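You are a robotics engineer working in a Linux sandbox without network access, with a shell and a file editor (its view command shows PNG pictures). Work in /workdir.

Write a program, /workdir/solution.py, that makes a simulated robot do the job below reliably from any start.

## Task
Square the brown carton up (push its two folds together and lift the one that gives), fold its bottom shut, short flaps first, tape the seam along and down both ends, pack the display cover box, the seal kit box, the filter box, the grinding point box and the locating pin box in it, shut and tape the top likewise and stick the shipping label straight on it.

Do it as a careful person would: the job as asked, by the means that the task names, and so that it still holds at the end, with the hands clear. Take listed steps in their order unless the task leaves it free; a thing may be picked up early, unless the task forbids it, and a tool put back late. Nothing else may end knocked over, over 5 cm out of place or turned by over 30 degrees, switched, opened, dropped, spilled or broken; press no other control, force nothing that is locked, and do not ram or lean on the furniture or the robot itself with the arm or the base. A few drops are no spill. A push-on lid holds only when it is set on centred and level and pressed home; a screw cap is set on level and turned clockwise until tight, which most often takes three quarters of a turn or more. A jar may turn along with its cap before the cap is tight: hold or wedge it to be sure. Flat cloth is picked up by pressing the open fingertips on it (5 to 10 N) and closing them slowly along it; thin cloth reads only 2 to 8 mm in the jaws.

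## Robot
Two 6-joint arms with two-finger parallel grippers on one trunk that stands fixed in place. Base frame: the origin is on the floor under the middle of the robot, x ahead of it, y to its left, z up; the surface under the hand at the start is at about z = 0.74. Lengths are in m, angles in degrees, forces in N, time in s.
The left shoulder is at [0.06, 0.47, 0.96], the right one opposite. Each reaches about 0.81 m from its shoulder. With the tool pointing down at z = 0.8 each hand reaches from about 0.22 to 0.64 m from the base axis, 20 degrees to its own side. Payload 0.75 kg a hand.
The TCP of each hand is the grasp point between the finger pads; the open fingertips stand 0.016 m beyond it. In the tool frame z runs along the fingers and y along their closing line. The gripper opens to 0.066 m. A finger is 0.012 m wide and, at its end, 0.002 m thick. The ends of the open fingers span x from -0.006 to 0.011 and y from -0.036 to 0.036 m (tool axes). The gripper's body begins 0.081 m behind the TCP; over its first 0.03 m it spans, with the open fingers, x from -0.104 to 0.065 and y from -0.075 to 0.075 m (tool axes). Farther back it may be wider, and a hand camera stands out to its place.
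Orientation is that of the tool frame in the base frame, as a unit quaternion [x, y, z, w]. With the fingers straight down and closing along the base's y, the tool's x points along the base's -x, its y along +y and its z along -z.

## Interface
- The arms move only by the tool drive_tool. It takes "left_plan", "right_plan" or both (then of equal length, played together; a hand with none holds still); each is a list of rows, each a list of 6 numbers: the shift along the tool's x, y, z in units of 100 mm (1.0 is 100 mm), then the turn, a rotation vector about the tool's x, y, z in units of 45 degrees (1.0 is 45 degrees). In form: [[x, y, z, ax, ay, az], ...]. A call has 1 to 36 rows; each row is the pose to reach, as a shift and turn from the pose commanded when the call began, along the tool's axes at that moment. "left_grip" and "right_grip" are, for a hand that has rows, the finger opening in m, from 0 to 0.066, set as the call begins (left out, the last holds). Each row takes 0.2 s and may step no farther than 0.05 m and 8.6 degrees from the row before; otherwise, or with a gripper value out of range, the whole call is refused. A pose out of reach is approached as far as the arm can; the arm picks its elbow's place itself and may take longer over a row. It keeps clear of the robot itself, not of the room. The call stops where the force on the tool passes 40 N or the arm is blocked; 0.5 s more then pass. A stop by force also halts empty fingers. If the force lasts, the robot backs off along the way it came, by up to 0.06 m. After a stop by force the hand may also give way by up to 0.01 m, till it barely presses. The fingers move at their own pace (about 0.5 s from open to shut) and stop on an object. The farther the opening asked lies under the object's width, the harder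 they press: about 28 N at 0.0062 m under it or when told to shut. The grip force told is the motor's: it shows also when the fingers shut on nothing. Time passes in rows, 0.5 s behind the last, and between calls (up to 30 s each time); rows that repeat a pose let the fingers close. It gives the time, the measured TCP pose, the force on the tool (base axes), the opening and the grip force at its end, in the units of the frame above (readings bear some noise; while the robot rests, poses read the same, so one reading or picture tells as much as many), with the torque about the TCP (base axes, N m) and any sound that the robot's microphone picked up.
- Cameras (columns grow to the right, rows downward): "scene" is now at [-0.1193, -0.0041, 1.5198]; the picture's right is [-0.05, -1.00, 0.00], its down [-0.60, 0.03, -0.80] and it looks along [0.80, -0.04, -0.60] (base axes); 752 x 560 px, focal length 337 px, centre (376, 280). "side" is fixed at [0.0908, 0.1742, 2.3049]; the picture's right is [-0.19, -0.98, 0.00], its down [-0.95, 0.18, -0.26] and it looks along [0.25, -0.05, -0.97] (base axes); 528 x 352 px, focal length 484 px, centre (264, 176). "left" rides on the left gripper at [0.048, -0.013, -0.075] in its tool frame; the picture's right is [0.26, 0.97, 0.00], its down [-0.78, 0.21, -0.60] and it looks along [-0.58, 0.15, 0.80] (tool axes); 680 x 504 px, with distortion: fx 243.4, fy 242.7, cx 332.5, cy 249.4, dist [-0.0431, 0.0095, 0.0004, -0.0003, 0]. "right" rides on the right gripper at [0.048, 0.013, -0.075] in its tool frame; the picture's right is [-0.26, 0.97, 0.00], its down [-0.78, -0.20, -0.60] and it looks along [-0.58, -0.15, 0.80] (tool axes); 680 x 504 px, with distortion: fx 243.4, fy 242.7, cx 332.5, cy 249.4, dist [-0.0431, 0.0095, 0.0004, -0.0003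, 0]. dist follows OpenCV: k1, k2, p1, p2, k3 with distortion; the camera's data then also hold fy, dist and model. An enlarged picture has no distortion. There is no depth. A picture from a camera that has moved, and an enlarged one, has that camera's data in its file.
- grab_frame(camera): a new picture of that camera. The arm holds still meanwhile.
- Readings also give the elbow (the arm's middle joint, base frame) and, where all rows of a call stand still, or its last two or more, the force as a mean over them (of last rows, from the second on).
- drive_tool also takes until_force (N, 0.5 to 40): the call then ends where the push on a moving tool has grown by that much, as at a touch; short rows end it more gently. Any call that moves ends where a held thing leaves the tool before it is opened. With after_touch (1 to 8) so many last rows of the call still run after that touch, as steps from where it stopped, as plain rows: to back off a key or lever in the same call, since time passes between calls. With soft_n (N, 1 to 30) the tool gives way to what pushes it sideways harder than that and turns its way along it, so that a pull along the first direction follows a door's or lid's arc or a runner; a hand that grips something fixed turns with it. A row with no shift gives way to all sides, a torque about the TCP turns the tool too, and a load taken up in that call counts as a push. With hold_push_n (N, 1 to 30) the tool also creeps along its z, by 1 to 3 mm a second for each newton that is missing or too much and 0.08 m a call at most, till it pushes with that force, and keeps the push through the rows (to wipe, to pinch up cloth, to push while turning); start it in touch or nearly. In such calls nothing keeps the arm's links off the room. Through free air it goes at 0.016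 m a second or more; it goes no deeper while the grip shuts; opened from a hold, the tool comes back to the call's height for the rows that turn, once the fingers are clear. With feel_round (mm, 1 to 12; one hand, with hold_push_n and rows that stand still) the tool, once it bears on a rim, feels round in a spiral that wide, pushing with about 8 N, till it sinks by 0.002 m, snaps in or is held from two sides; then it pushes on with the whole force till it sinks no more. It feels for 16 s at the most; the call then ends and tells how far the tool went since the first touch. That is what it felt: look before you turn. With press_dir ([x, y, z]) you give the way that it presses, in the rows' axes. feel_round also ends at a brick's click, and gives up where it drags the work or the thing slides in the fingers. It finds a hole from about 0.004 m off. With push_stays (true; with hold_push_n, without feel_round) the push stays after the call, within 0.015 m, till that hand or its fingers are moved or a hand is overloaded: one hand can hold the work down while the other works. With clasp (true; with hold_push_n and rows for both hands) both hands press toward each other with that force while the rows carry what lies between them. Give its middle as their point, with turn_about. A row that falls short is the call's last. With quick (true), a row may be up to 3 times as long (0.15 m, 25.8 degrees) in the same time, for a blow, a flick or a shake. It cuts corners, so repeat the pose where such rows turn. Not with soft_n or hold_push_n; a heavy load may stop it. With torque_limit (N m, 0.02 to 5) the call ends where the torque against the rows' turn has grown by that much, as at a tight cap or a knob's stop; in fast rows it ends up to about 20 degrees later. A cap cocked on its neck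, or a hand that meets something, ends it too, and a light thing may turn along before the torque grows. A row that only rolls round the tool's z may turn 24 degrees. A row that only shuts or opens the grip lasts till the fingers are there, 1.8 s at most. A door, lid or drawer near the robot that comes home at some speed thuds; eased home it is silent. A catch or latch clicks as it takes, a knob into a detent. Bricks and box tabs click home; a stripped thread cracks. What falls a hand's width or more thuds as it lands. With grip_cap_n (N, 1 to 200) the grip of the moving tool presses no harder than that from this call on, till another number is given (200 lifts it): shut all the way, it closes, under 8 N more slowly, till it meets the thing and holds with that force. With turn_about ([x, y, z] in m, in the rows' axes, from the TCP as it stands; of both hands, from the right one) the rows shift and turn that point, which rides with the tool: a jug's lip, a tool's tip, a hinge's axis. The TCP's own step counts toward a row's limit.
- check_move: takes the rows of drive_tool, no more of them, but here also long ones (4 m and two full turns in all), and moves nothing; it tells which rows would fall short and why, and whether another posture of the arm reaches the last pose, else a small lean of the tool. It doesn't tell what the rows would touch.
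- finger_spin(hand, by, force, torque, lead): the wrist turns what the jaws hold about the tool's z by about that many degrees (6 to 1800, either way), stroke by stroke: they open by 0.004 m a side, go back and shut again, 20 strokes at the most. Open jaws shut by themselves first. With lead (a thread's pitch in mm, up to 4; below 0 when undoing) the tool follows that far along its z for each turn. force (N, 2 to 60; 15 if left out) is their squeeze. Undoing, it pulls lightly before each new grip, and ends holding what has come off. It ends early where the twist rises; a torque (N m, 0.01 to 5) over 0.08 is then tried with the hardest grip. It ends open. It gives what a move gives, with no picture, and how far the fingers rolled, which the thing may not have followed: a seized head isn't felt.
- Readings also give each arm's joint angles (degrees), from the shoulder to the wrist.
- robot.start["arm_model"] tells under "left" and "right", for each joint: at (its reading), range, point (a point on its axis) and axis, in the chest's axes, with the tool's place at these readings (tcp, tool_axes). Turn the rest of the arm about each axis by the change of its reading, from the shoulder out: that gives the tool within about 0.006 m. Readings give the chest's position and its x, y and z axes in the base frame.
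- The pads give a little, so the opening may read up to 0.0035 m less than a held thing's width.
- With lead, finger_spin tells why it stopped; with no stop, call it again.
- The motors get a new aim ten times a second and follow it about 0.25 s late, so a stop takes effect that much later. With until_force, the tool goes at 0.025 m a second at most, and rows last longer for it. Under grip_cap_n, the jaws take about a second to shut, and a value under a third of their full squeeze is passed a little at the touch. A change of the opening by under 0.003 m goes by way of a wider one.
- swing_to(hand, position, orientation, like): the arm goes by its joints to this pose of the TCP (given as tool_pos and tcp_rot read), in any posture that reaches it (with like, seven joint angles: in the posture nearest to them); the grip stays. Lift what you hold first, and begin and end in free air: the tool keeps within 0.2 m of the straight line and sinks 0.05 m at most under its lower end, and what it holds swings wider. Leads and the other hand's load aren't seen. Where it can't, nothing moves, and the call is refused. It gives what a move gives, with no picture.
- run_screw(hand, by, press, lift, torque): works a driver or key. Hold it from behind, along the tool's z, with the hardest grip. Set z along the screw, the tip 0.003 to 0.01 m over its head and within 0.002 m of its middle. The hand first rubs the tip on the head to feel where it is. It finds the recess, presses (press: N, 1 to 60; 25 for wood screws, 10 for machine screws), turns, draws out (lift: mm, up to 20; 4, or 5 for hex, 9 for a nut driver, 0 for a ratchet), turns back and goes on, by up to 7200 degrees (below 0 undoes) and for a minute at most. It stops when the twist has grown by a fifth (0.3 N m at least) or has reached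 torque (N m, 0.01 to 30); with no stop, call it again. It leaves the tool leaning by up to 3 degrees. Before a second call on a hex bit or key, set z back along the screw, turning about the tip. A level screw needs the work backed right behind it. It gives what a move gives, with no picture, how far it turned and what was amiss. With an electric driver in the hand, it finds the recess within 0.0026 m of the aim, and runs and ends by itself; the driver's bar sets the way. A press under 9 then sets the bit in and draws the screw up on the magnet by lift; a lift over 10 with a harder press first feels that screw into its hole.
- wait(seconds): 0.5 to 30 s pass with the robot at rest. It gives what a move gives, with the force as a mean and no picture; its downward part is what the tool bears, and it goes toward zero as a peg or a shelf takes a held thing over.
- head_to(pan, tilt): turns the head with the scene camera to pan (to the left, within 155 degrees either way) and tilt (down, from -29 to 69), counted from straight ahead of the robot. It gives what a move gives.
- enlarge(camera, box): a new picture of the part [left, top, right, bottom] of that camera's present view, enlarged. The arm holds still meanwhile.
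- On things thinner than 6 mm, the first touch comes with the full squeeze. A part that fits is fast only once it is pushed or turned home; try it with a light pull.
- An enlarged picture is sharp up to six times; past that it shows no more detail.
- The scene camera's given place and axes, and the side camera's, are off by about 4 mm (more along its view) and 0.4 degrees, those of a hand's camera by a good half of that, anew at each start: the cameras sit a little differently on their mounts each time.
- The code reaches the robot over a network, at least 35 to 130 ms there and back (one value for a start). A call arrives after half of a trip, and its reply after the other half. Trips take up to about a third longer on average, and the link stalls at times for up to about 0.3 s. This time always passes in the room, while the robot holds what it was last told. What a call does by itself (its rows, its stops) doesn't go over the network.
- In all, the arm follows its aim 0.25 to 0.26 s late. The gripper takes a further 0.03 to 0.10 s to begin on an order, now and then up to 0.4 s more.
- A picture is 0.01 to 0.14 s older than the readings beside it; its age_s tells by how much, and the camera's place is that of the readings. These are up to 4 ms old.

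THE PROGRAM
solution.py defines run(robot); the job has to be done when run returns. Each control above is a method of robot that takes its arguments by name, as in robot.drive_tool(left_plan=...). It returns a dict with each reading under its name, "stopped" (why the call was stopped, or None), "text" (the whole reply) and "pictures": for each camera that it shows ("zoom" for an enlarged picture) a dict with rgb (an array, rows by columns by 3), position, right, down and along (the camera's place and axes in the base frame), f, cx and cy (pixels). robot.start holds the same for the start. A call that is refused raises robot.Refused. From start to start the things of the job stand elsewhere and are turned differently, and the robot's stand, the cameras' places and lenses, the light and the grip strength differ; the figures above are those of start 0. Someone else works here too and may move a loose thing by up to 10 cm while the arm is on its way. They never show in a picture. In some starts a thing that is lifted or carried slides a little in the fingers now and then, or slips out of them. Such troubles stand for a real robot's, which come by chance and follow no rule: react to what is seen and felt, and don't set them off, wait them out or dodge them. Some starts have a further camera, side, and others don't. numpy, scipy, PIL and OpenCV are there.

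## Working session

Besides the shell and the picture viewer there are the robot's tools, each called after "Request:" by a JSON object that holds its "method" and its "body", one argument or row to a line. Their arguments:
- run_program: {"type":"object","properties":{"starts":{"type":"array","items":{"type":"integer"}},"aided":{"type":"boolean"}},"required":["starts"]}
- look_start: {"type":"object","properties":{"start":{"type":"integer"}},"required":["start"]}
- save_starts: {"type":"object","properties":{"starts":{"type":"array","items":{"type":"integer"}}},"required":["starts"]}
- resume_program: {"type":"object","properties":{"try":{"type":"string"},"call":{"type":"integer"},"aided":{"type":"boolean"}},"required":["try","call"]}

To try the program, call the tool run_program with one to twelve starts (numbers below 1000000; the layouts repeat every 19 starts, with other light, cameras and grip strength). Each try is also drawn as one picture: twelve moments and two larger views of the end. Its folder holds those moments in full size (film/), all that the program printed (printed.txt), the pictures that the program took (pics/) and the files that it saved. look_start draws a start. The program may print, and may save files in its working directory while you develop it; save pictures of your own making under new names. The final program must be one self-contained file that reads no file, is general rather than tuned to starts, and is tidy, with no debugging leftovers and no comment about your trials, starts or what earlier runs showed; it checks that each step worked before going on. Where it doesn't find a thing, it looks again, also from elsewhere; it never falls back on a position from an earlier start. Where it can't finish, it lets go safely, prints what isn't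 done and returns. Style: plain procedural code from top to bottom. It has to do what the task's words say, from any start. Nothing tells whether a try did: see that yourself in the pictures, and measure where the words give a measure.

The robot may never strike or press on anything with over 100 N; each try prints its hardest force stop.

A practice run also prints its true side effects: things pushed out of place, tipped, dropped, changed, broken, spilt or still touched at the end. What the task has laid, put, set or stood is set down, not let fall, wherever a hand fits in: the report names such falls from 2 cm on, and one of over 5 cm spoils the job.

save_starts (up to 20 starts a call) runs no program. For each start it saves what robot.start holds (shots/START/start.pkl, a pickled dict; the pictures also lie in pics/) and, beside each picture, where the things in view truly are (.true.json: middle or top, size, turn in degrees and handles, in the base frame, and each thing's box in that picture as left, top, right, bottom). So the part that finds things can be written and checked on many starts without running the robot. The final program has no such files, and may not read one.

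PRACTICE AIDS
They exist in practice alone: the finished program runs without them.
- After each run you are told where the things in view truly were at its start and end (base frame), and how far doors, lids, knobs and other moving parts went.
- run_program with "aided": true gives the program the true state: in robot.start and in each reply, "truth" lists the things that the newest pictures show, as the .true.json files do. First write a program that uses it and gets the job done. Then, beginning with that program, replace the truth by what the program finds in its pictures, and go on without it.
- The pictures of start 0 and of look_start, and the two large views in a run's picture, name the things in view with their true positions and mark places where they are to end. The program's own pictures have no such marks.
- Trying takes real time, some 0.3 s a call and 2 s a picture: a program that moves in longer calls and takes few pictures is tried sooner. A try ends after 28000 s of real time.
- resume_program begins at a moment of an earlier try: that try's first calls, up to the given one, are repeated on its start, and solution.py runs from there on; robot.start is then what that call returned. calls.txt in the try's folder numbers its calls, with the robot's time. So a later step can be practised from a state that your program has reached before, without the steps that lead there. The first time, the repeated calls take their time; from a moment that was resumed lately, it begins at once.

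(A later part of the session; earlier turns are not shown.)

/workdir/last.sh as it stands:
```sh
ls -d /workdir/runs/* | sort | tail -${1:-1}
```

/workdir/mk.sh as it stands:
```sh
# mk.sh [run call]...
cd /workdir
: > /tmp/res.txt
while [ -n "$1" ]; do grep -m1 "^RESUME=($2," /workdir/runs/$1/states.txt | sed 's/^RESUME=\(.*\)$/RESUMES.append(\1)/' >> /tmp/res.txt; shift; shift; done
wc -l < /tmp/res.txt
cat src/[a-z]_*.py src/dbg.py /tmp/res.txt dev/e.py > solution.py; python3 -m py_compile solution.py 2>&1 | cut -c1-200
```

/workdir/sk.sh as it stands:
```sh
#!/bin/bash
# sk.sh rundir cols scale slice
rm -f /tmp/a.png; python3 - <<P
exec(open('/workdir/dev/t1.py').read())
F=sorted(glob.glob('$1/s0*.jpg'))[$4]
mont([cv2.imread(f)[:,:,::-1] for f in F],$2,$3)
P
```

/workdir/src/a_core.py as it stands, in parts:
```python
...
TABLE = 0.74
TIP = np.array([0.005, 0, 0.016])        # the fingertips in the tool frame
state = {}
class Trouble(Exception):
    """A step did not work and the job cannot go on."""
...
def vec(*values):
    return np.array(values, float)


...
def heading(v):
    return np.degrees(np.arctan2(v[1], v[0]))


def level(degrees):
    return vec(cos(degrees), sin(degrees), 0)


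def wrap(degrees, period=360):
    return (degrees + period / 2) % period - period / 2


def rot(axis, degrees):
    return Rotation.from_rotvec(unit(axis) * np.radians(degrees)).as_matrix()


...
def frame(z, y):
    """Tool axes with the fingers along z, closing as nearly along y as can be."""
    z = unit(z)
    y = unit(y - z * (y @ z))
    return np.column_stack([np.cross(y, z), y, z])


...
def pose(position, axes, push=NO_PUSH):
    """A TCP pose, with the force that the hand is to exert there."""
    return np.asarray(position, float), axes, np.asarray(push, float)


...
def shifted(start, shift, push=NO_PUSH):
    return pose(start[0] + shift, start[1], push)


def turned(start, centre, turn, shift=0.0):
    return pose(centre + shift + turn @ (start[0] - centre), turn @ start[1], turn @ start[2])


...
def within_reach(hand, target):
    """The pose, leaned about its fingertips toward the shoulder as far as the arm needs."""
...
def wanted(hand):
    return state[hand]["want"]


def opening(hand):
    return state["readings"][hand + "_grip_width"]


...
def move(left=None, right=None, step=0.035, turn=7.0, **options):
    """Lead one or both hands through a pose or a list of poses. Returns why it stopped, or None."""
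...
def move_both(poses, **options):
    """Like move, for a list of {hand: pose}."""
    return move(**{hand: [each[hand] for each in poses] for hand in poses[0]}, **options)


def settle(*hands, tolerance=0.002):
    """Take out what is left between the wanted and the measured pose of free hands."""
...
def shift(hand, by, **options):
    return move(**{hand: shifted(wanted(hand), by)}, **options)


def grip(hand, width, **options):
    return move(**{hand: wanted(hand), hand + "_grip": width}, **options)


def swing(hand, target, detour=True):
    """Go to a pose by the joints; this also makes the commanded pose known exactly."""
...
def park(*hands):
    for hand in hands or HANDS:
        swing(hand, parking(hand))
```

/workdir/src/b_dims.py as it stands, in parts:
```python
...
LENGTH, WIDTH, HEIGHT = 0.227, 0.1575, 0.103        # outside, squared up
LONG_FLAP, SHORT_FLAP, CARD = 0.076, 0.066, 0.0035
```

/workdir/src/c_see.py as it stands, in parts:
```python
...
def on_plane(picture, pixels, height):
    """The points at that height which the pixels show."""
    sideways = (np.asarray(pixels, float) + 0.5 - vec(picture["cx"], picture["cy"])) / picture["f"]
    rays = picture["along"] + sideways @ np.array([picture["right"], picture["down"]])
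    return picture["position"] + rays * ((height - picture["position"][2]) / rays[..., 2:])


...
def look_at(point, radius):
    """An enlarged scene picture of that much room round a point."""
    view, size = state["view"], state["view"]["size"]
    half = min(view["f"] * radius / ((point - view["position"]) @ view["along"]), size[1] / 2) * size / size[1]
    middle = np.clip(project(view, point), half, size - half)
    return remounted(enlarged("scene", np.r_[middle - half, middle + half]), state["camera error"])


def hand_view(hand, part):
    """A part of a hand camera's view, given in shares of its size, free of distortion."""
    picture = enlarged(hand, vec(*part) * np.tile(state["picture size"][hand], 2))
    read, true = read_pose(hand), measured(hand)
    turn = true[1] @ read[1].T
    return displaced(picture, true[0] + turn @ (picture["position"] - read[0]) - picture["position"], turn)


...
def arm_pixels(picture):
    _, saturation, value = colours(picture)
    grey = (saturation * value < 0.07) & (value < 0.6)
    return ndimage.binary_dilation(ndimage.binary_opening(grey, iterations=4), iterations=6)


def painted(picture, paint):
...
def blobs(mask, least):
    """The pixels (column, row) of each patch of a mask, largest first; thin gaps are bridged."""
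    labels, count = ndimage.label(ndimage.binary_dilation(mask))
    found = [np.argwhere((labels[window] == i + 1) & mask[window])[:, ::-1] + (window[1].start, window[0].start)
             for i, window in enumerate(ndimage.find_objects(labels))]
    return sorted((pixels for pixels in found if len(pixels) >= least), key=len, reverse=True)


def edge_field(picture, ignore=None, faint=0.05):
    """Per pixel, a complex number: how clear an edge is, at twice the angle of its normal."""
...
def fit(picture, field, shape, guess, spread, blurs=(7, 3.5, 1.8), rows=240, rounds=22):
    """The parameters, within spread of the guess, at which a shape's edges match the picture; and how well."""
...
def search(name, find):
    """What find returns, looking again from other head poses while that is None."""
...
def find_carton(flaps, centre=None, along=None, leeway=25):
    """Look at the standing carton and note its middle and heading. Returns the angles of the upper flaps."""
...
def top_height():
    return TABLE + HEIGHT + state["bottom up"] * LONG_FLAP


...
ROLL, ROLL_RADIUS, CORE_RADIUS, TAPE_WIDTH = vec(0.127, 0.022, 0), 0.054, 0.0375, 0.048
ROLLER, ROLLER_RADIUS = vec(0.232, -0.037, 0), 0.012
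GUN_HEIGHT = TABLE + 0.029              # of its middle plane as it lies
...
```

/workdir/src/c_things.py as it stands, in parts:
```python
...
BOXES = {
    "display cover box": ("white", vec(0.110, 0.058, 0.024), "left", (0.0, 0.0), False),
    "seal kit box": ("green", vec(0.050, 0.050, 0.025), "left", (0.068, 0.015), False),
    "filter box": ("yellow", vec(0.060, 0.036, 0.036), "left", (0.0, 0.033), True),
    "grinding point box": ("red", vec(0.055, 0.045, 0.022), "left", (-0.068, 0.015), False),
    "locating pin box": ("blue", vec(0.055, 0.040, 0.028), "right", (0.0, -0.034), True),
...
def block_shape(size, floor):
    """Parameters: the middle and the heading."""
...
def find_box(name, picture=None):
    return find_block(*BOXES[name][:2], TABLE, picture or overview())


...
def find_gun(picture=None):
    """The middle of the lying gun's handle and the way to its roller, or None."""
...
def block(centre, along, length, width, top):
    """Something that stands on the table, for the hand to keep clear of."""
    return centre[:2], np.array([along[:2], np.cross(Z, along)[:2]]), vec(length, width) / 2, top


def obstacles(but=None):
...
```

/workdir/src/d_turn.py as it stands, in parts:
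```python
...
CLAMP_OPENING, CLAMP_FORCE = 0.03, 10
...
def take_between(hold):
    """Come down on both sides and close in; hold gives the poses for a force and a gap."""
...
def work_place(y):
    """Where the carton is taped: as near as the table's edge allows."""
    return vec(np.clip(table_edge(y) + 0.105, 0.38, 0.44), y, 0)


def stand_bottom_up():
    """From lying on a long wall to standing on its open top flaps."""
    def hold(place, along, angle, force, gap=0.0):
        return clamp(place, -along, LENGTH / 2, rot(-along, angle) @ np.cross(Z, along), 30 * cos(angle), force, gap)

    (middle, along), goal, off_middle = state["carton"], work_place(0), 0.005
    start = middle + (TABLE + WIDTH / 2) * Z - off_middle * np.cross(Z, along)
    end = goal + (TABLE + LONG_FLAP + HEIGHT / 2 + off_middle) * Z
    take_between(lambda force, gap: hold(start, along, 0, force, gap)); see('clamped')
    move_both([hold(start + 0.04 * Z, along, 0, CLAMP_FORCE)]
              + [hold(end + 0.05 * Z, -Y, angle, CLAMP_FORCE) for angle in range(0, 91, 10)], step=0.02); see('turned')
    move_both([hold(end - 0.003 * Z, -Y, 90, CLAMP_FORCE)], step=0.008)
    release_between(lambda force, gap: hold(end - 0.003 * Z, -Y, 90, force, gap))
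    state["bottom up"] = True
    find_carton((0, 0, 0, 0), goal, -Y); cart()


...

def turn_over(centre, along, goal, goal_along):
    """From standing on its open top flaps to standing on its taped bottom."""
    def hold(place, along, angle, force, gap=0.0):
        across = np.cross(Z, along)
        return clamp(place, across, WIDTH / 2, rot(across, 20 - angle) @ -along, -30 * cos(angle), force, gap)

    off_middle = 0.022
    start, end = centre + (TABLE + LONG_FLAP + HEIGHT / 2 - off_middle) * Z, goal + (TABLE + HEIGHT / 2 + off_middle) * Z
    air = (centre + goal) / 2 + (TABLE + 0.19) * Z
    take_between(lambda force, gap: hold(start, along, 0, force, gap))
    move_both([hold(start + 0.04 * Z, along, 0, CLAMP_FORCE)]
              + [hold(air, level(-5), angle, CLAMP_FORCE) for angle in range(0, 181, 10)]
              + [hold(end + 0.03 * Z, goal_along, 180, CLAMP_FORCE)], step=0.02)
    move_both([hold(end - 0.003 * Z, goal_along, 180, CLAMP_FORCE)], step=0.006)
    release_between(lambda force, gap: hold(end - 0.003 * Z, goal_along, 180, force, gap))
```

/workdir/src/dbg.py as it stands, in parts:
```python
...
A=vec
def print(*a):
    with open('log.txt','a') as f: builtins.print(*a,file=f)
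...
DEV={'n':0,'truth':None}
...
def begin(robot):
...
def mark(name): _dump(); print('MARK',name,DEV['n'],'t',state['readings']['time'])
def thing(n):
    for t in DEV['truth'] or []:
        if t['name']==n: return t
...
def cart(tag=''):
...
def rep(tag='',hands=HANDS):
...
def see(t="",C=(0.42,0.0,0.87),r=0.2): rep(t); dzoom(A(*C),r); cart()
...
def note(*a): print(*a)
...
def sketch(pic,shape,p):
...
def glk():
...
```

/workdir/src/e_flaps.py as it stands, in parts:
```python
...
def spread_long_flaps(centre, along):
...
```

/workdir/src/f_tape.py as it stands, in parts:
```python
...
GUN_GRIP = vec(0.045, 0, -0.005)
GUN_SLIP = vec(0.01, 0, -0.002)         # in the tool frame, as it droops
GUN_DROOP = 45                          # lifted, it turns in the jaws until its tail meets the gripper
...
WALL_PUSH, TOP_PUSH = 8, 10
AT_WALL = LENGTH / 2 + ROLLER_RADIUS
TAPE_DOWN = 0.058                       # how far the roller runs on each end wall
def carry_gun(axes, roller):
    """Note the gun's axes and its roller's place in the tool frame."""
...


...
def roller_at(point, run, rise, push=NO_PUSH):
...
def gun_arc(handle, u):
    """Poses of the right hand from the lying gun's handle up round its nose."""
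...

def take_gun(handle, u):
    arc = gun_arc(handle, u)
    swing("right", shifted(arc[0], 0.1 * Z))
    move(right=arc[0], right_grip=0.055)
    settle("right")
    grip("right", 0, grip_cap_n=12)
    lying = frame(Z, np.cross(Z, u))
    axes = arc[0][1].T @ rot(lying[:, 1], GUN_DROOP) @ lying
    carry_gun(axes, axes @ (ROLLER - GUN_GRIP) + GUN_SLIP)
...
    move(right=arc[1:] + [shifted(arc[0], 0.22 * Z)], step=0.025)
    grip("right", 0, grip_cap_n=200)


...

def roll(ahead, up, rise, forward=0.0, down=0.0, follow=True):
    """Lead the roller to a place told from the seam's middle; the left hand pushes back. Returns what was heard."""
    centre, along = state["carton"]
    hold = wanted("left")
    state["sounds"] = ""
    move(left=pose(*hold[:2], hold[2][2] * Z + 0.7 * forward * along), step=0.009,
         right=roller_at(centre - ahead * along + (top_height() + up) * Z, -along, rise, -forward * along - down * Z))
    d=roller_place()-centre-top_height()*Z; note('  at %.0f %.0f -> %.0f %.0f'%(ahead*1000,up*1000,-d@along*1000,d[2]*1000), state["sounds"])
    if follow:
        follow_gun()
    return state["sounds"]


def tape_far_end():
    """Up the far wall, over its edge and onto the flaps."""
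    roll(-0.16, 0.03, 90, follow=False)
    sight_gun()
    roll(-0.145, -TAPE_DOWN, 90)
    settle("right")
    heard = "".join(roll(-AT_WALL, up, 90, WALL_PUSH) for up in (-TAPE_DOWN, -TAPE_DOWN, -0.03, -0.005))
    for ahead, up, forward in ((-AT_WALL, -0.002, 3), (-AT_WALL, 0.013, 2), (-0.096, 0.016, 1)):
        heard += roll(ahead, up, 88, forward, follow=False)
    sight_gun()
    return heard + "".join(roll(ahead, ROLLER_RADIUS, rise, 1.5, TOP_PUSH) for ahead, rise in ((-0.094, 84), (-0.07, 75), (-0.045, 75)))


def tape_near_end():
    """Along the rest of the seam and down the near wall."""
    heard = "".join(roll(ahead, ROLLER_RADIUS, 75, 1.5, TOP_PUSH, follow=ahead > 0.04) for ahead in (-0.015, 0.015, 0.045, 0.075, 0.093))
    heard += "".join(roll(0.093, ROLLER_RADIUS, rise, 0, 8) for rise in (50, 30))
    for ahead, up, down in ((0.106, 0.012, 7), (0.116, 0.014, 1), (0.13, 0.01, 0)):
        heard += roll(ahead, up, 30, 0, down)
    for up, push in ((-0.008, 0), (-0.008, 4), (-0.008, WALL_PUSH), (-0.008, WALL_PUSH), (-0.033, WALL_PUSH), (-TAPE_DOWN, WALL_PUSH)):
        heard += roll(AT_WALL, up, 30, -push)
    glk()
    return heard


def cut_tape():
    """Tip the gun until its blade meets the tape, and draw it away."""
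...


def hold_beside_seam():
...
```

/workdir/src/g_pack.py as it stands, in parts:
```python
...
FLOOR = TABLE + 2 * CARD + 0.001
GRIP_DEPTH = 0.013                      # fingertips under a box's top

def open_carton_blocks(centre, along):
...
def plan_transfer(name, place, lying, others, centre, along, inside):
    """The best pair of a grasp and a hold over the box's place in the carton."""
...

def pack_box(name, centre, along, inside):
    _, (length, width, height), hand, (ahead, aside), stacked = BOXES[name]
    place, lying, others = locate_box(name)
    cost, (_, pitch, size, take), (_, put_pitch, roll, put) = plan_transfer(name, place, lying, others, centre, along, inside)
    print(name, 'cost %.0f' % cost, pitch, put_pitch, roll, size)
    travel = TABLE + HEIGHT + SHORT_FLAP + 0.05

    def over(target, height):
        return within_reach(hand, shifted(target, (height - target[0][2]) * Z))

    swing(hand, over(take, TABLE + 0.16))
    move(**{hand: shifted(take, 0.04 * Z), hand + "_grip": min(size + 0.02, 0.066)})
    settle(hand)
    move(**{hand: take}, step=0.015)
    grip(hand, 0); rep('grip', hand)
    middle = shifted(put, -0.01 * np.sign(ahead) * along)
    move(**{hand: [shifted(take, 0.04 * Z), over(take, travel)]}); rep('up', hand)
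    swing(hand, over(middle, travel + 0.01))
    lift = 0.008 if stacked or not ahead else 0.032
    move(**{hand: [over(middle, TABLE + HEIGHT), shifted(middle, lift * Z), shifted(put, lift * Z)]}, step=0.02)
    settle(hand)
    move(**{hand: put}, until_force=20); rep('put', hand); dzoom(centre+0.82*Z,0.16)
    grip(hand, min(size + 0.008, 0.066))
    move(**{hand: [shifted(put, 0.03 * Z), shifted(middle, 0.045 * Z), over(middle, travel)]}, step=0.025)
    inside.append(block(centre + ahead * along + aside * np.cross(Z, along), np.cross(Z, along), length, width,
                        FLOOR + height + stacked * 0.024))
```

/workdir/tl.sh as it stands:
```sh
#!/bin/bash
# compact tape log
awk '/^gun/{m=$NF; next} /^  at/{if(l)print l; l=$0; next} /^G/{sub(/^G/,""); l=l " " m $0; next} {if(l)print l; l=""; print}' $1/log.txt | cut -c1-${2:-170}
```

View /tmp/a.png

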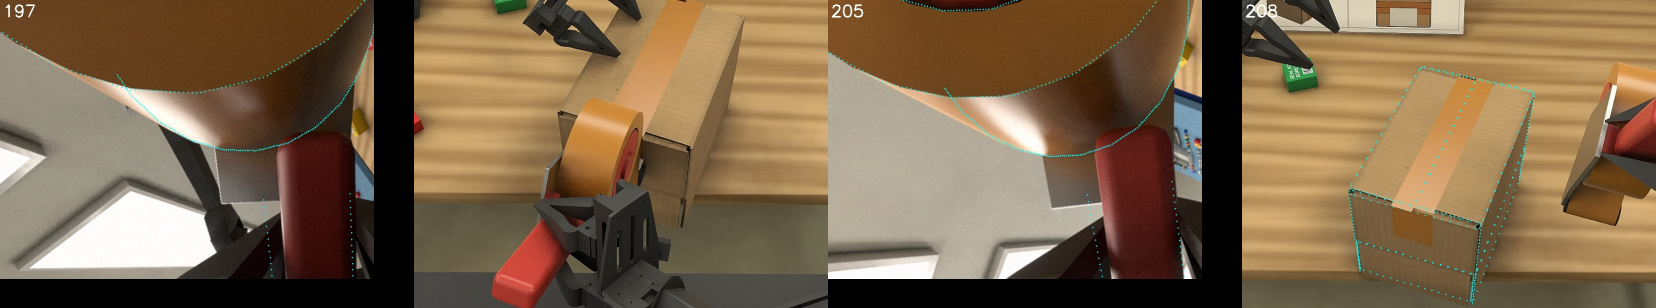

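```bash
cd /workdir; python3 - <<'E'
s=open('src/f_tape.py').read()
a=s.index("def take_gun("); b=s.index("def roll(")
s=s[:a]+'''def gun_is_at(handle, u):
    """Whether the hand's camera shows the roll's red hub where it is expected."""
    picture = hand_view("right", (0, 0, 1, 1))
    hub = handle + rot(Z, heading(u)) @ ROLL + (GUN_HEIGHT + TAPE_WIDTH / 2) * Z
    patches = blobs(ndimage.binary_opening(painted(picture, "red"), iterations=2), 300)
    off = [np.linalg.norm(cv2.minEnclosingCircle(np.float32(on_plane(picture, pixels, hub[2])[:, :2]))[0] - hub[:2]) for pixels in patches]
    note('hub off', np.round(off, 3))
    return min(off, default=1) < 0.016


def holds_gun():
    return 0.014 < opening("right") < 0.03


def take_gun():
    """Take the lying gun by its handle and raise it. Returns where it lay."""
    for _ in range(4):
        park("right")
        handle, u = state["things"]["gun"] = search("tape gun", find_gun)
        arc = gun_arc(handle, u)
        swing("right", shifted(arc[0], 0.1 * Z))
        grip("right", 0.055)
        if not gun_is_at(handle, u):
            continue
        move(right=arc[0])
        settle("right")
        grip("right", 0, grip_cap_n=12)
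        if holds_gun():
            lying = frame(Z, np.cross(Z, u))
            axes = arc[0][1].T @ rot(lying[:, 1], GUN_DROOP) @ lying
            carry_gun(axes, axes @ (ROLLER - GUN_GRIP) + GUN_SLIP)
            state["roll"] = state["gun"]
            move(right=arc[1:], step=0.025)
            move(right=shifted(arc[0], 0.27 * Z), right_grip=0, grip_cap_n=200)
            if holds_gun():
                return handle, u
        state["right"].update(contact=TIP, load=None)
        move(right=shifted(wanted("right"), 0.1 * Z), right_grip=0.055, grip_cap_n=200)
    raise Trouble("the tape gun cannot be taken")


def put_gun_back(handle, u):
    """Lower the gun onto its nose and lay it on its side."""
    arc = gun_arc(handle, u)
    high = pose(arc[0][0] + 0.27 * Z, rot(Z, -100) @ arc[0][1])
    move(right=[shifted(wanted("right"), -0.22 * Y), high, shifted(arc[-1], 0.08 * Z), arc[-1]], step=0.03)
    state["right"].update(contact=TIP, load=None)
    move(right=arc[-2::-1], step=0.015); rep('gun down', 'right')
    grip("right", 0.055)
    shift("right", 0.15 * Z)


'''+s[b:]
s=s.replace("""for ahead in (-0.015, 0.015, 0.045, 0.075, 0.093))
    heard += "".join(roll(0.093, ROLLER_RADIUS, rise, 0, 8) for rise in (50, 30))""","""for ahead in (-0.015, 0.015, 0.04, 0.065))
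    heard += "".join(roll(0.09, ROLLER_RADIUS, rise, 0, 9) for rise in (75, 50, 30))""")
s=s.replace("""    for up, push in ((-0.008, 0), (-0.008, 4), (-0.008, WALL_PUSH), (-0.008, WALL_PUSH), (-0.033, WALL_PUSH), (-TAPE_DOWN, WALL_PUSH)):
        heard += roll(AT_WALL, up, 30, -push)
    glk()
    return heard
""","""    heard += "".join(roll(AT_WALL, -0.006, 30, -push) for push in (0, 3.5, 5.5, 7, 7))
    down = "".join(roll(AT_WALL, up, 30, -7) for up in (-0.03, -TAPE_DOWN))
    return "snap" not in heard + down and heard.count("rip") > 3 and "rip" in down
""")
s=s.replace('''    """Along the rest of the seam and down the near wall."""''','''    """Along the rest of the seam and down the near wall. Returns whether the tape was heard to come off all the way."""''')
s=s.replace('''    """Up the far wall, over its edge and onto the flaps."""''','''    """Up the far wall, over its edge and onto the flaps. Returns whether the tape was heard to come off all the way."""''')
s=s.replace('''    heard = "".join(roll(-AT_WALL, up, 90, WALL_PUSH) for up in (-TAPE_DOWN, -TAPE_DOWN, -0.03, -0.005))
''','''    wall = "".join(roll(-AT_WALL, up, 90, WALL_PUSH) for up in (-TAPE_DOWN, -TAPE_DOWN, -0.03, -0.005))
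    heard = ""
''')
s=s.replace('''    return heard + "".join(roll(ahead, ROLLER_RADIUS, rise, 1.5, TOP_PUSH) for ahead, rise in ((-0.094, 84), (-0.07, 75), (-0.045, 75)))
''','''    heard += "".join(roll(ahead, ROLLER_RADIUS, rise, 1.5, TOP_PUSH) for ahead, rise in ((-0.094, 84), (-0.07, 75), (-0.045, 75)))
    return "snap" not in wall + heard and "rip" in wall and heard.count("rip") > 1
''')
s=s.replace('''    heard = "".join(roll(AT_WALL, -TAPE_DOWN, rise, -5, follow=False) for rise in (38, 45, 52, 60))
    return heard + roll(0.16, -TAPE_DOWN, 60, follow=False) + roll(0.17, 0.05, 60)
''','''    for rise in (38, 45, 52, 60):
        if "snap" in roll(AT_WALL, -TAPE_DOWN, rise, -5, follow=False):
            break
    roll(0.16, -TAPE_DOWN, rise, follow=False)
    roll(0.17, 0.05, 60)
''')
s+='''

def tape_seam():
    """One strip along the seam and down both ends, while the left hand holds the flaps shut."""
    shut = (90, 90, 90, 90)
    park("right")
    find_carton(shut, leeway=2)
    place = take_gun(); mark('gun')
    centre, along = state["carton"]
    ready = roller_at(centre + 0.16 * along + (top_height() + 0.03) * Z, -along, 90)
    move(right=[pose(wanted("right")[0], rot(Z, -100) @ wanted("right")[1]), shifted(ready, -0.1 * Y), ready])
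    far = tape_far_end()
    hold_beside_seam()
    find_carton(shut, leeway=2); cart(); mark('aside')
    near = tape_near_end()
    cut_tape(); note('TAPED', far, near); mark('taped')
    put_gun_back(*place)
    shift("left", 0.1 * Z)
    park()
    note(find_carton(shut)); cart(); note(place, find_gun())
'''
open('src/f_tape.py','w').write(s)

s=open('src/d_turn.py').read()
s=s.replace("def turn_over(centre, along, goal, goal_along):","def turn_over(goal, goal_along):")
s=s.replace("    off_middle = 0.022\n","    (centre, along), off_middle = state[\"carton\"], 0.018\n")
s=s.replace("    take_between(lambda force, gap: hold(start, along, 0, force, gap))\n    move_both([hold(start + 0.04 * Z, along, 0, CLAMP_FORCE)]\n              + [hold(air","    take_between(lambda force, gap: hold(start, along, 0, force, gap)); see('clamped')\n    move_both([hold(start + 0.04 * Z, along, 0, CLAMP_FORCE)]\n              + [hold(air")
s=s.replace("180, CLAMP_FORCE)], step=0.02)\n","180, CLAMP_FORCE)], step=0.02); see('over')\n")
s+='''    state["bottom up"] = False
    find_carton((0, 0, 0, 0), goal, goal_along); cart()
'''
open('src/d_turn.py','w').write(s)

s=open('src/g_pack.py').read()
a=s.index("def pack_box(")
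s=s[:a]+'''def over(hand, target, height):
    return within_reach(hand, shifted(target, (height - target[0][2]) * Z))


def box_under_hand(name):
    """The place and heading of a box as the camera of the hand above it shows them, or None."""
    paint, size, hand = BOXES[name][:3]
    picture = hand_view(hand, (0.2, 0, 0.8, 0.6))
    place, along = state["things"][name]
    found, merit = fit(picture, edge_field(picture, arm_pixels(picture)), block_shape(size, TABLE), (*place[:2], heading(along)),
                       (0.018, 0.018, 12), blurs=(12, 6, 2.5), rows=100, rounds=14)
    note('under hand', found - (*place[:2], heading(along)), round(merit, 2)); sketch(picture, block_shape(size, TABLE), found)
    return (vec(*found[:2], 0), level(found[2])) if merit > 0.25 else None


def take_box(name, inside):
    """Grip a box and raise it. Returns its gripped width and the hand's pose for setting it down; None if it is not held."""
    hand = BOXES[name][2]
    place, along = state["things"][name] = search(name, lambda: find_box(name))
    plan = plan_transfer(name, place, along, obstacles(but=name), *state["carton"], inside)
    if plan is None:
        raise Trouble(f"the {name} is out of reach")
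    cost, (_, pitch, size, take), (_, put_pitch, roll, put) = plan; note(name, 'cost %.0f' % cost, pitch, put_pitch, roll, size)
    swing(hand, over(hand, take, TABLE + 0.15))
    move(**{hand: within_reach(hand, shifted(take, 0.07 * Z)), hand + "_grip": min(size + 0.022, 0.066)})
    seen = box_under_hand(name)
    if seen is None:
        return None
    take = turned(take, place, rot(Z, heading(seen[1]) - heading(along)), seen[0] - place)
    move(**{hand: shifted(take, 0.03 * Z)})
    settle(hand)
    move(**{hand: take}, step=0.012)
    grip(hand, 0); rep('grip', hand)
    move(**{hand: [shifted(take, 0.04 * Z), over(hand, take, TRAVEL)]}); rep('up', hand)
    return (size, put) if abs(opening(hand) - size) < 0.006 else None


def set_box_down(name, size, put):
    """Carry the held box into the carton. Returns whether it was still held when it got there."""
    _, _, hand, (ahead, _), _ = BOXES[name]
    middle = shifted(put, -0.01 * np.sign(ahead) * state["carton"][1])
    lift = 0.032 if ahead else 0.01
    swing(hand, over(hand, middle, TRAVEL + 0.01))
    if abs(opening(hand) - size) > 0.006:
        return False
    move(**{hand: [over(hand, middle, TABLE + HEIGHT), shifted(middle, lift * Z), shifted(put, lift * Z)]}, step=0.02)
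    settle(hand)
    move(**{hand: shifted(put, -0.002 * Z)}, step=0.008); rep('put', hand)
    grip(hand, min(size + 0.008, 0.066))
    move(**{hand: [shifted(put, 0.03 * Z), shifted(middle, 0.045 * Z), over(hand, middle, TRAVEL)]}, step=0.025)
    return True


def pack_boxes():
    centre, along = state["carton"]
    across, inside = np.cross(Z, along), open_carton_blocks(centre, along)
    for name, (_, (length, width, height), hand, (ahead, aside), stacked) in BOXES.items():
        for _ in range(4):
            held = take_box(name, inside)
            packed = held and set_box_down(name, *held)
            park(hand)
            if packed:
                break
        else:
            raise Trouble(f"the {name} cannot be packed")
        del state["things"][name]; glook2(); mark(name)
        inside.append(block(centre + ahead * along + aside * across, across, length, width, FLOOR + height + stacked * 0.024))
'''
s=s.replace("GRIP_DEPTH = 0.013 ","TRAVEL = TABLE + HEIGHT + SHORT_FLAP + 0.05\nGRIP_DEPTH = 0.013 ")
open('src/g_pack.py','w').write(s)
s=open('src/dbg.py').read()
s+='''
def glook2():
    C,al=state['carton']; pic=look_at(C+0.82*Z,0.17); cv2.imwrite('s%04d.jpg'%DEV['n'],pic['rgb'][:,:,::-1]); cart('     ')
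    t=thing('brown carton inside')
    for n in BOXES:
        b=thing(n)
        if b and t:
            d=A(*b['centre'])-A(*t['top']); a=level(t['yaw']); a=a*np.sign(a[0])
            if np.hypot(*d[:2])<0.14: print('     ',n,'%.0f %.0f z%.0f'%(1000*d@a,1000*d@np.cross(Z,a),1000*(b['centre'][2]-TABLE)),'yaw',wrap(b['yaw']-t['yaw'],90),'tilt',b.get('tilt'))
'''
open('src/dbg.py','w').write(s)
E
cat > dev/e.py <<'E'
def run(robot):
    begin(robot)
    tape_seam(); mark('bottom')
    turn_over(work_place(0.01),level(-25)); mark('over')
    spread_long_flaps(*state['carton']); park(); note(find_carton((0,0,-60,-60))); cart(); mark('spread')
    pack_boxes()
E
./mk.sh 059_start1 130
```

```text
1
```

Request:
{"method": "resume_program", "body": {
  "try": "059_start1",
  "call": 130,
  "aided": true
}}

```text
start 1: the program crashed; ended at 373 s after 132 calls; force stops 0; side effects: none; picture: runs/070_start1/film.png
truly, at the start (base frame, m): display cover box middle [0.549, 0.441, 0.752], turned 48.0 degrees; brown carton inside top [0.444, 0.165, 0.818], turned -87.0 degrees; seal kit box middle [0.703, 0.211, 0.752], turned 19.0 degrees; filter box middle [0.455, 0.586, 0.758], turned 146.0 degrees; grinding point box middle [0.44, 0.333, 0.751], turned 132.0 degrees; locating pin box middle [0.478, -0.398, 0.754], turned -130.0 degrees; shipping label middle [0.673, 0.417, 0.815], turned -80.0 degrees; brown carton back bottom flap middle [0.408, 0.013, 0.751], turned to 0.0 degrees (shut 90.0, open 0.0); brown carton front bottom flap middle [0.4, 0.163, 0.742], turned to 0.0 degrees (shut 90.0, open 0.0); brown carton back wall middle [0.497, 0.018, 0.751], turned to 178.0 degrees (shut 90.0, open 0.0); brown carton left bottom flap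 middle [0.402, 0.198, 0.748], turned to 0.0 degrees (shut 90.0, open 0.0); brown carton left wall middle [0.487, 0.202, 0.748], turned to 2.0 degrees (shut 90.0, open 0.0); brown carton back top flap middle [0.585, 0.022, 0.751], turned to 0.0 degrees (shut 90.0, open 0.0); brown carton front top flap middle [0.577, 0.172, 0.742], turned to 0.0 degrees (shut 90.0, open 0.0); brown carton left top flap middle [0.572, 0.207, 0.748], turned to 0.0 degrees (shut 90.0, open 0.0); label feeder middle [0.699, 0.421, 0.777], turned -80.0 degrees
truly, at the end (base frame, m): brown carton middle [0.378, -0.062, 0.792], turned 154.0 degrees; display cover box middle [0.42, 0.007, 0.756], turned -117.0 degrees; brown carton inside top [0.413, 0.007, 0.748], turned 154.0 degrees; seal kit box middle [0.703, 0.211, 0.752], turned 19.0 degrees; filter box middle [0.455, 0.586, 0.758], turned 146.0 degrees; grinding point box middle [0.44, 0.333, 0.751], turned 132.0 degrees; locating pin box middle [0.478, -0.398, 0.754], turned -130.0 degrees; shipping label middle [0.673, 0.417, 0.815], turned -80.0 degrees; label feeder middle [0.699, 0.421, 0.777], turned -80.0 degrees
truly, parts that move: brown carton back bottom flap turns from 90 (shut) to 0 (open) degrees: 0 at the start, 0 to 90.3 on the way, 90.1 at the end; brown carton front bottom flap turns from 90 (shut) to 0 (open) degrees: 0 at the start, 0 to 90.3 on the way, 90.1 at the end; brown carton back wall turns from 90 (shut) to 0 (open) degrees: 178 at the start, 87.6 to 178 on the way, 87.6 at the end; brown carton left bottom flap turns from 90 (shut) to 0 (open) degrees: 0 at the start, 0 to 90.4 on the way, 89.8 at the end; brown carton left wall turns from 90 (shut) to 0 (open) degrees: 2 at the start, 2 to 92.4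 on the way, 92.4 at the end; brown carton back top flap turns from 90 (shut) to 0 (open) degrees: 0 at the start, -111.6 to 1 on the way, -63.2 at the end; brown carton front top flap turns from 90 (shut) to 0 (open) degrees: 0 at the start, -114.5 to 1.2 on the way, -64.9 at the end; brown carton left top flap turns from 90 (shut) to 0 (open) degrees: 0 at the start, 0 to 0 on the way, -0 at the end
Traceback (most recent call last):
  File "solution.py", line 1664, in run
    pack_boxes()
    ~~~~~~~~~~^^
  File "solution.py", line 1522, in pack_boxes
    held = take_box(name, inside)
  File "solution.py", line 1485, in take_box
    raise Trouble(f"the {name} is out of reach")
<run_path>.Trouble: the seal kit box is out of reach
```

```bash
cd /workdir; ./tl.sh $(./last.sh) 150 | sed 's/ 0\.[0-9]* [hs] .*| \(.*\)| /  T \1/' ; ./sk.sh $(./last.sh) 5 0.45 "-25:"
```

```text
match [  0.4047  -0.0293 -20.5657   3.17    89.954   89.986   90.784   89.8063] 0.288
match [-0.0039  0.0006  0.      0.      0.      1.984 ] 0.478
hub off [0.002 0.121]
MARK gun 142 t 202.5
  at -160 30 -> -145 22   T -145 12 25 r90 y1 n-4 tw0 
  at -145 -58 -> -145 -59   T -145 0 -57 r90 y1 n-2 tw0 dr47
  at -126 -58 -> -105 -59   T -124 -8 -60 r86 y1 n-2 tw-4 dr45
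  at -126 -58 -> -114 -60   T -122 -8 -61 r89 y2 n-2 tw-6 dr45
  at -126 -30 -> -117 -30 rip  T -123 -2 -32 r89 y1 n-1 tw-8 dr44
  at -126 -5 -> -119 -6 rip  T -122 2 -5 r90 y0 n-1 tw-9 dr44
  at -126 -2 -> -127 -1 
  at -126 13 -> -118 13 
  at -96 16 -> -90 16 rip  T -82 1 18 r92 y-2 n-2 tw-8 dr4
  at -94 12 -> -87 10 rip  T -82 3 14 r87 y-0 n-1 tw-8 dr43
  at -70 12 -> -63 10 rip  T -59 3 14 r78 y-1 n-2 tw-8 dr43
  at -45 12 -> -40 10 rip  T -36 2 14 r77 y1 n-2 tw-8 dr43
match [  0.4056  -0.0274 -20.5874   2.8891  89.9594  89.9738  90.805   89.5948] 0.294
 C=([0.381, -0.103, 0.866], -21.0, 90) Fbf=90.3 bbf=90.3 btf=0.2 bw=87.6 lbf=90.3 rbf=90.0 rw=92.4
MARK aside 169 t 237.6
  at -15 12 -> -8 9 rip
  at 15 12 -> 23 9 rip
  at 40 12 -> 48 9 rip
  at 65 12 -> 72 9 rip  T 77 2 14 r78 y1 n-2 tw-8 dr42
  at 90 12 -> 89 9 rip  T 94 3 14 r77 y1 n-2 tw-8 dr42
  at 90 12 -> 93 9   T 100 6 11 r53 y-0 n-1 tw-9 dr41
  at 90 12 -> 93 10   T 99 5 10 r32 y-1 n-0 tw-10 dr40
  at 106 12 -> 105 11   T 112 1 10 r32 y-2 n-1 tw-9 dr40
  at 116 14 -> 116 13   T 133 6 -2 r38 y1 n-3 tw-4 dr38
  at 130 10 -> 130 11   T 138 4 9 r33 y-1 n-1 tw-4 dr39
  at 126 -6 -> 126 -6   T 134 2 -9 r33 y-2 n-1 tw-4 dr39
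  at 126 -6 -> 114 -4   T 130 7 -16 r36 y0 n-1 tw-1 dr38
  at 126 -6 -> 111 -5   T 129 7 -15 r36 y-0 n-1 tw1 dr37
  at 126 -6 -> 111 -4 rip  T 130 10 -13 r36 y1 n-1 tw4 dr35
  at 126 -6 -> 116 -6   T 130 8 -12 r35 y1 n-2 tw6 dr33
  at 126 -30 -> 118 -27 rip  T 129 4 -32 r33 y-1 n-2 tw7 dr31
  at 126 -58 -> 120 -55 rip  T 129 2 -57 r32 y-1 n-3 tw7 dr31
  at 126 -58 -> 119 -55 
  at 126 -58 -> 119 -54 
   203 heard: snap
  at 126 -58 -> 122 -54 snap
  at 160 -58 -> 162 -58 
  at 170 50 -> 169 53   T 172 -0 59 r61 y-1 n-4 tw7 dr31
TAPED True True
MARK taped 206 t 278.3
match [  0.4062  -0.0268 -20.4631   2.7544  89.5962  90.2951  91.7001  87.3785] 0.271
[89.5962 90.2951 91.7001 87.3785]
 C=([0.381, -0.102, 0.866], -21.0, 90)
match [-0.0038  0.0012  0.      0.      0.      2.1449] 0.477
(array([ 0.4953, -0.2603,  0.    ]), array([ 0.9927, -0.1202,  0.    ])) (array([ 0.5031, -0.2593,  0.    ]), array([ 0.9884, -0.1518,  0.    ]))
MARK bottom 217 t 300.6
clamped l tip [0.435 0.048 0.849] err [ 1. -2. -0.] rot [-0.   0.2 -0.1] F [-2. 13.  3.] w 0.03 q [28. 53. 66. 64. 79. 86.]
clamped r tip [ 0.38  -0.103  0.852] err [ 1. -0.  2.] rot [ 0.3  0.  -0.1] F [ -5. -12.  -1.] w 0.0302 q [ 31.  26. 123. 110.  46.  56.]
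 C=([0.382, -0.103, 0.867], -20.0, 90) Fbf=90.2 Ftf=1.2 bbf=90.3 btf=0.9 bw=87.6 lbf=90.3 rbf=90.0 rw=92.4
over l tip [0.447 0.085 0.837] err [ 2.  1. -3.] rot [0.1 0.3 0. ] F [-4. 14.  3.] w 0.03 q [ 25.  57.  59.  60.  87. -95.]
over r tip [ 0.379 -0.064  0.839] err [ 2. -1. -0.] rot [ 0.  -0.4  0.6] F [ -2. -10.   2.] w 0.0302 q [  39.   28.  119.  122.   40. -126.]
 C=([0.381, -0.063, 0.825], 155.0, 91) Fbf=90.2 Ftf=1.2 bbf=90.2 btf=0.9 bw=87.6 lbf=89.9 lw=92.4 rbf=89.9 rw=92.4
match [  0.4159   0.0092 -25.3098  -2.6619  -1.9274   3.3096   0.5439  -0.2654] 0.294
 C=([0.38, -0.061, 0.792], 154.0, 90) Ftf=1.1 bbf=90.2 btf=0.9 bw=87.6 ltf=-0.0 lw=92.4 rtf=0.0 rw=92.4
MARK over 230 t 327.1
match [  0.4156   0.0088 -26.1172  -3.1912  -2.1445   2.9248 -69.4241 -64.1011] 0.325
[ -2.1445   2.9248 -69.4241 -64.1011]
 C=([0.378, -0.062, 0.792], 154.0, 90)
MARK spread 240 t 347.2
block white [0.7294 0.4699 2.3953] 0.16
block white [ 0.5442  0.4434 48.2158] 0.56
display cover box cost 12 10 0 5 0.058
under hand [-0.0008  0.0034  0.4415] 0.53
grip l tip [0.545 0.449 0.75 ] err [ 0.  1. -1.] rot [ 0.1 -0.1  0. ] F [ 0. -1.  4.] w 0.0573 q [   7.   38.   93.  -12.   44. -116.]
up l tip [0.543 0.447 0.941] err [-1. -1. -3.] rot [-0.2  0.2 -0.1] F [ 1. -1. -5.] w 0.0573 q [   7.   22.   81.   -8.   72. -122.]
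REFUSED it found no way there; nothing moved [ 53.  40.  48.  -2.  81. 116.] [0.4155 0.0154 0.9685]
put l tip [0.418 0.007 0.763] err [ 3. -2.  4.] rot [-0.3  0.3 -0.1] F [-2.  0.  3.] w 0.0573 q [ 52.  56.  53.  -2.  66. 116.]
      C=([0.378, -0.062, 0.792], 154.0, 90)
      display cover box 6 3 z16 yaw -1.0 tilt 0
MARK display cover box 259 t 372.5
block green [  0.6985   0.2148 108.3914] 0.67
```

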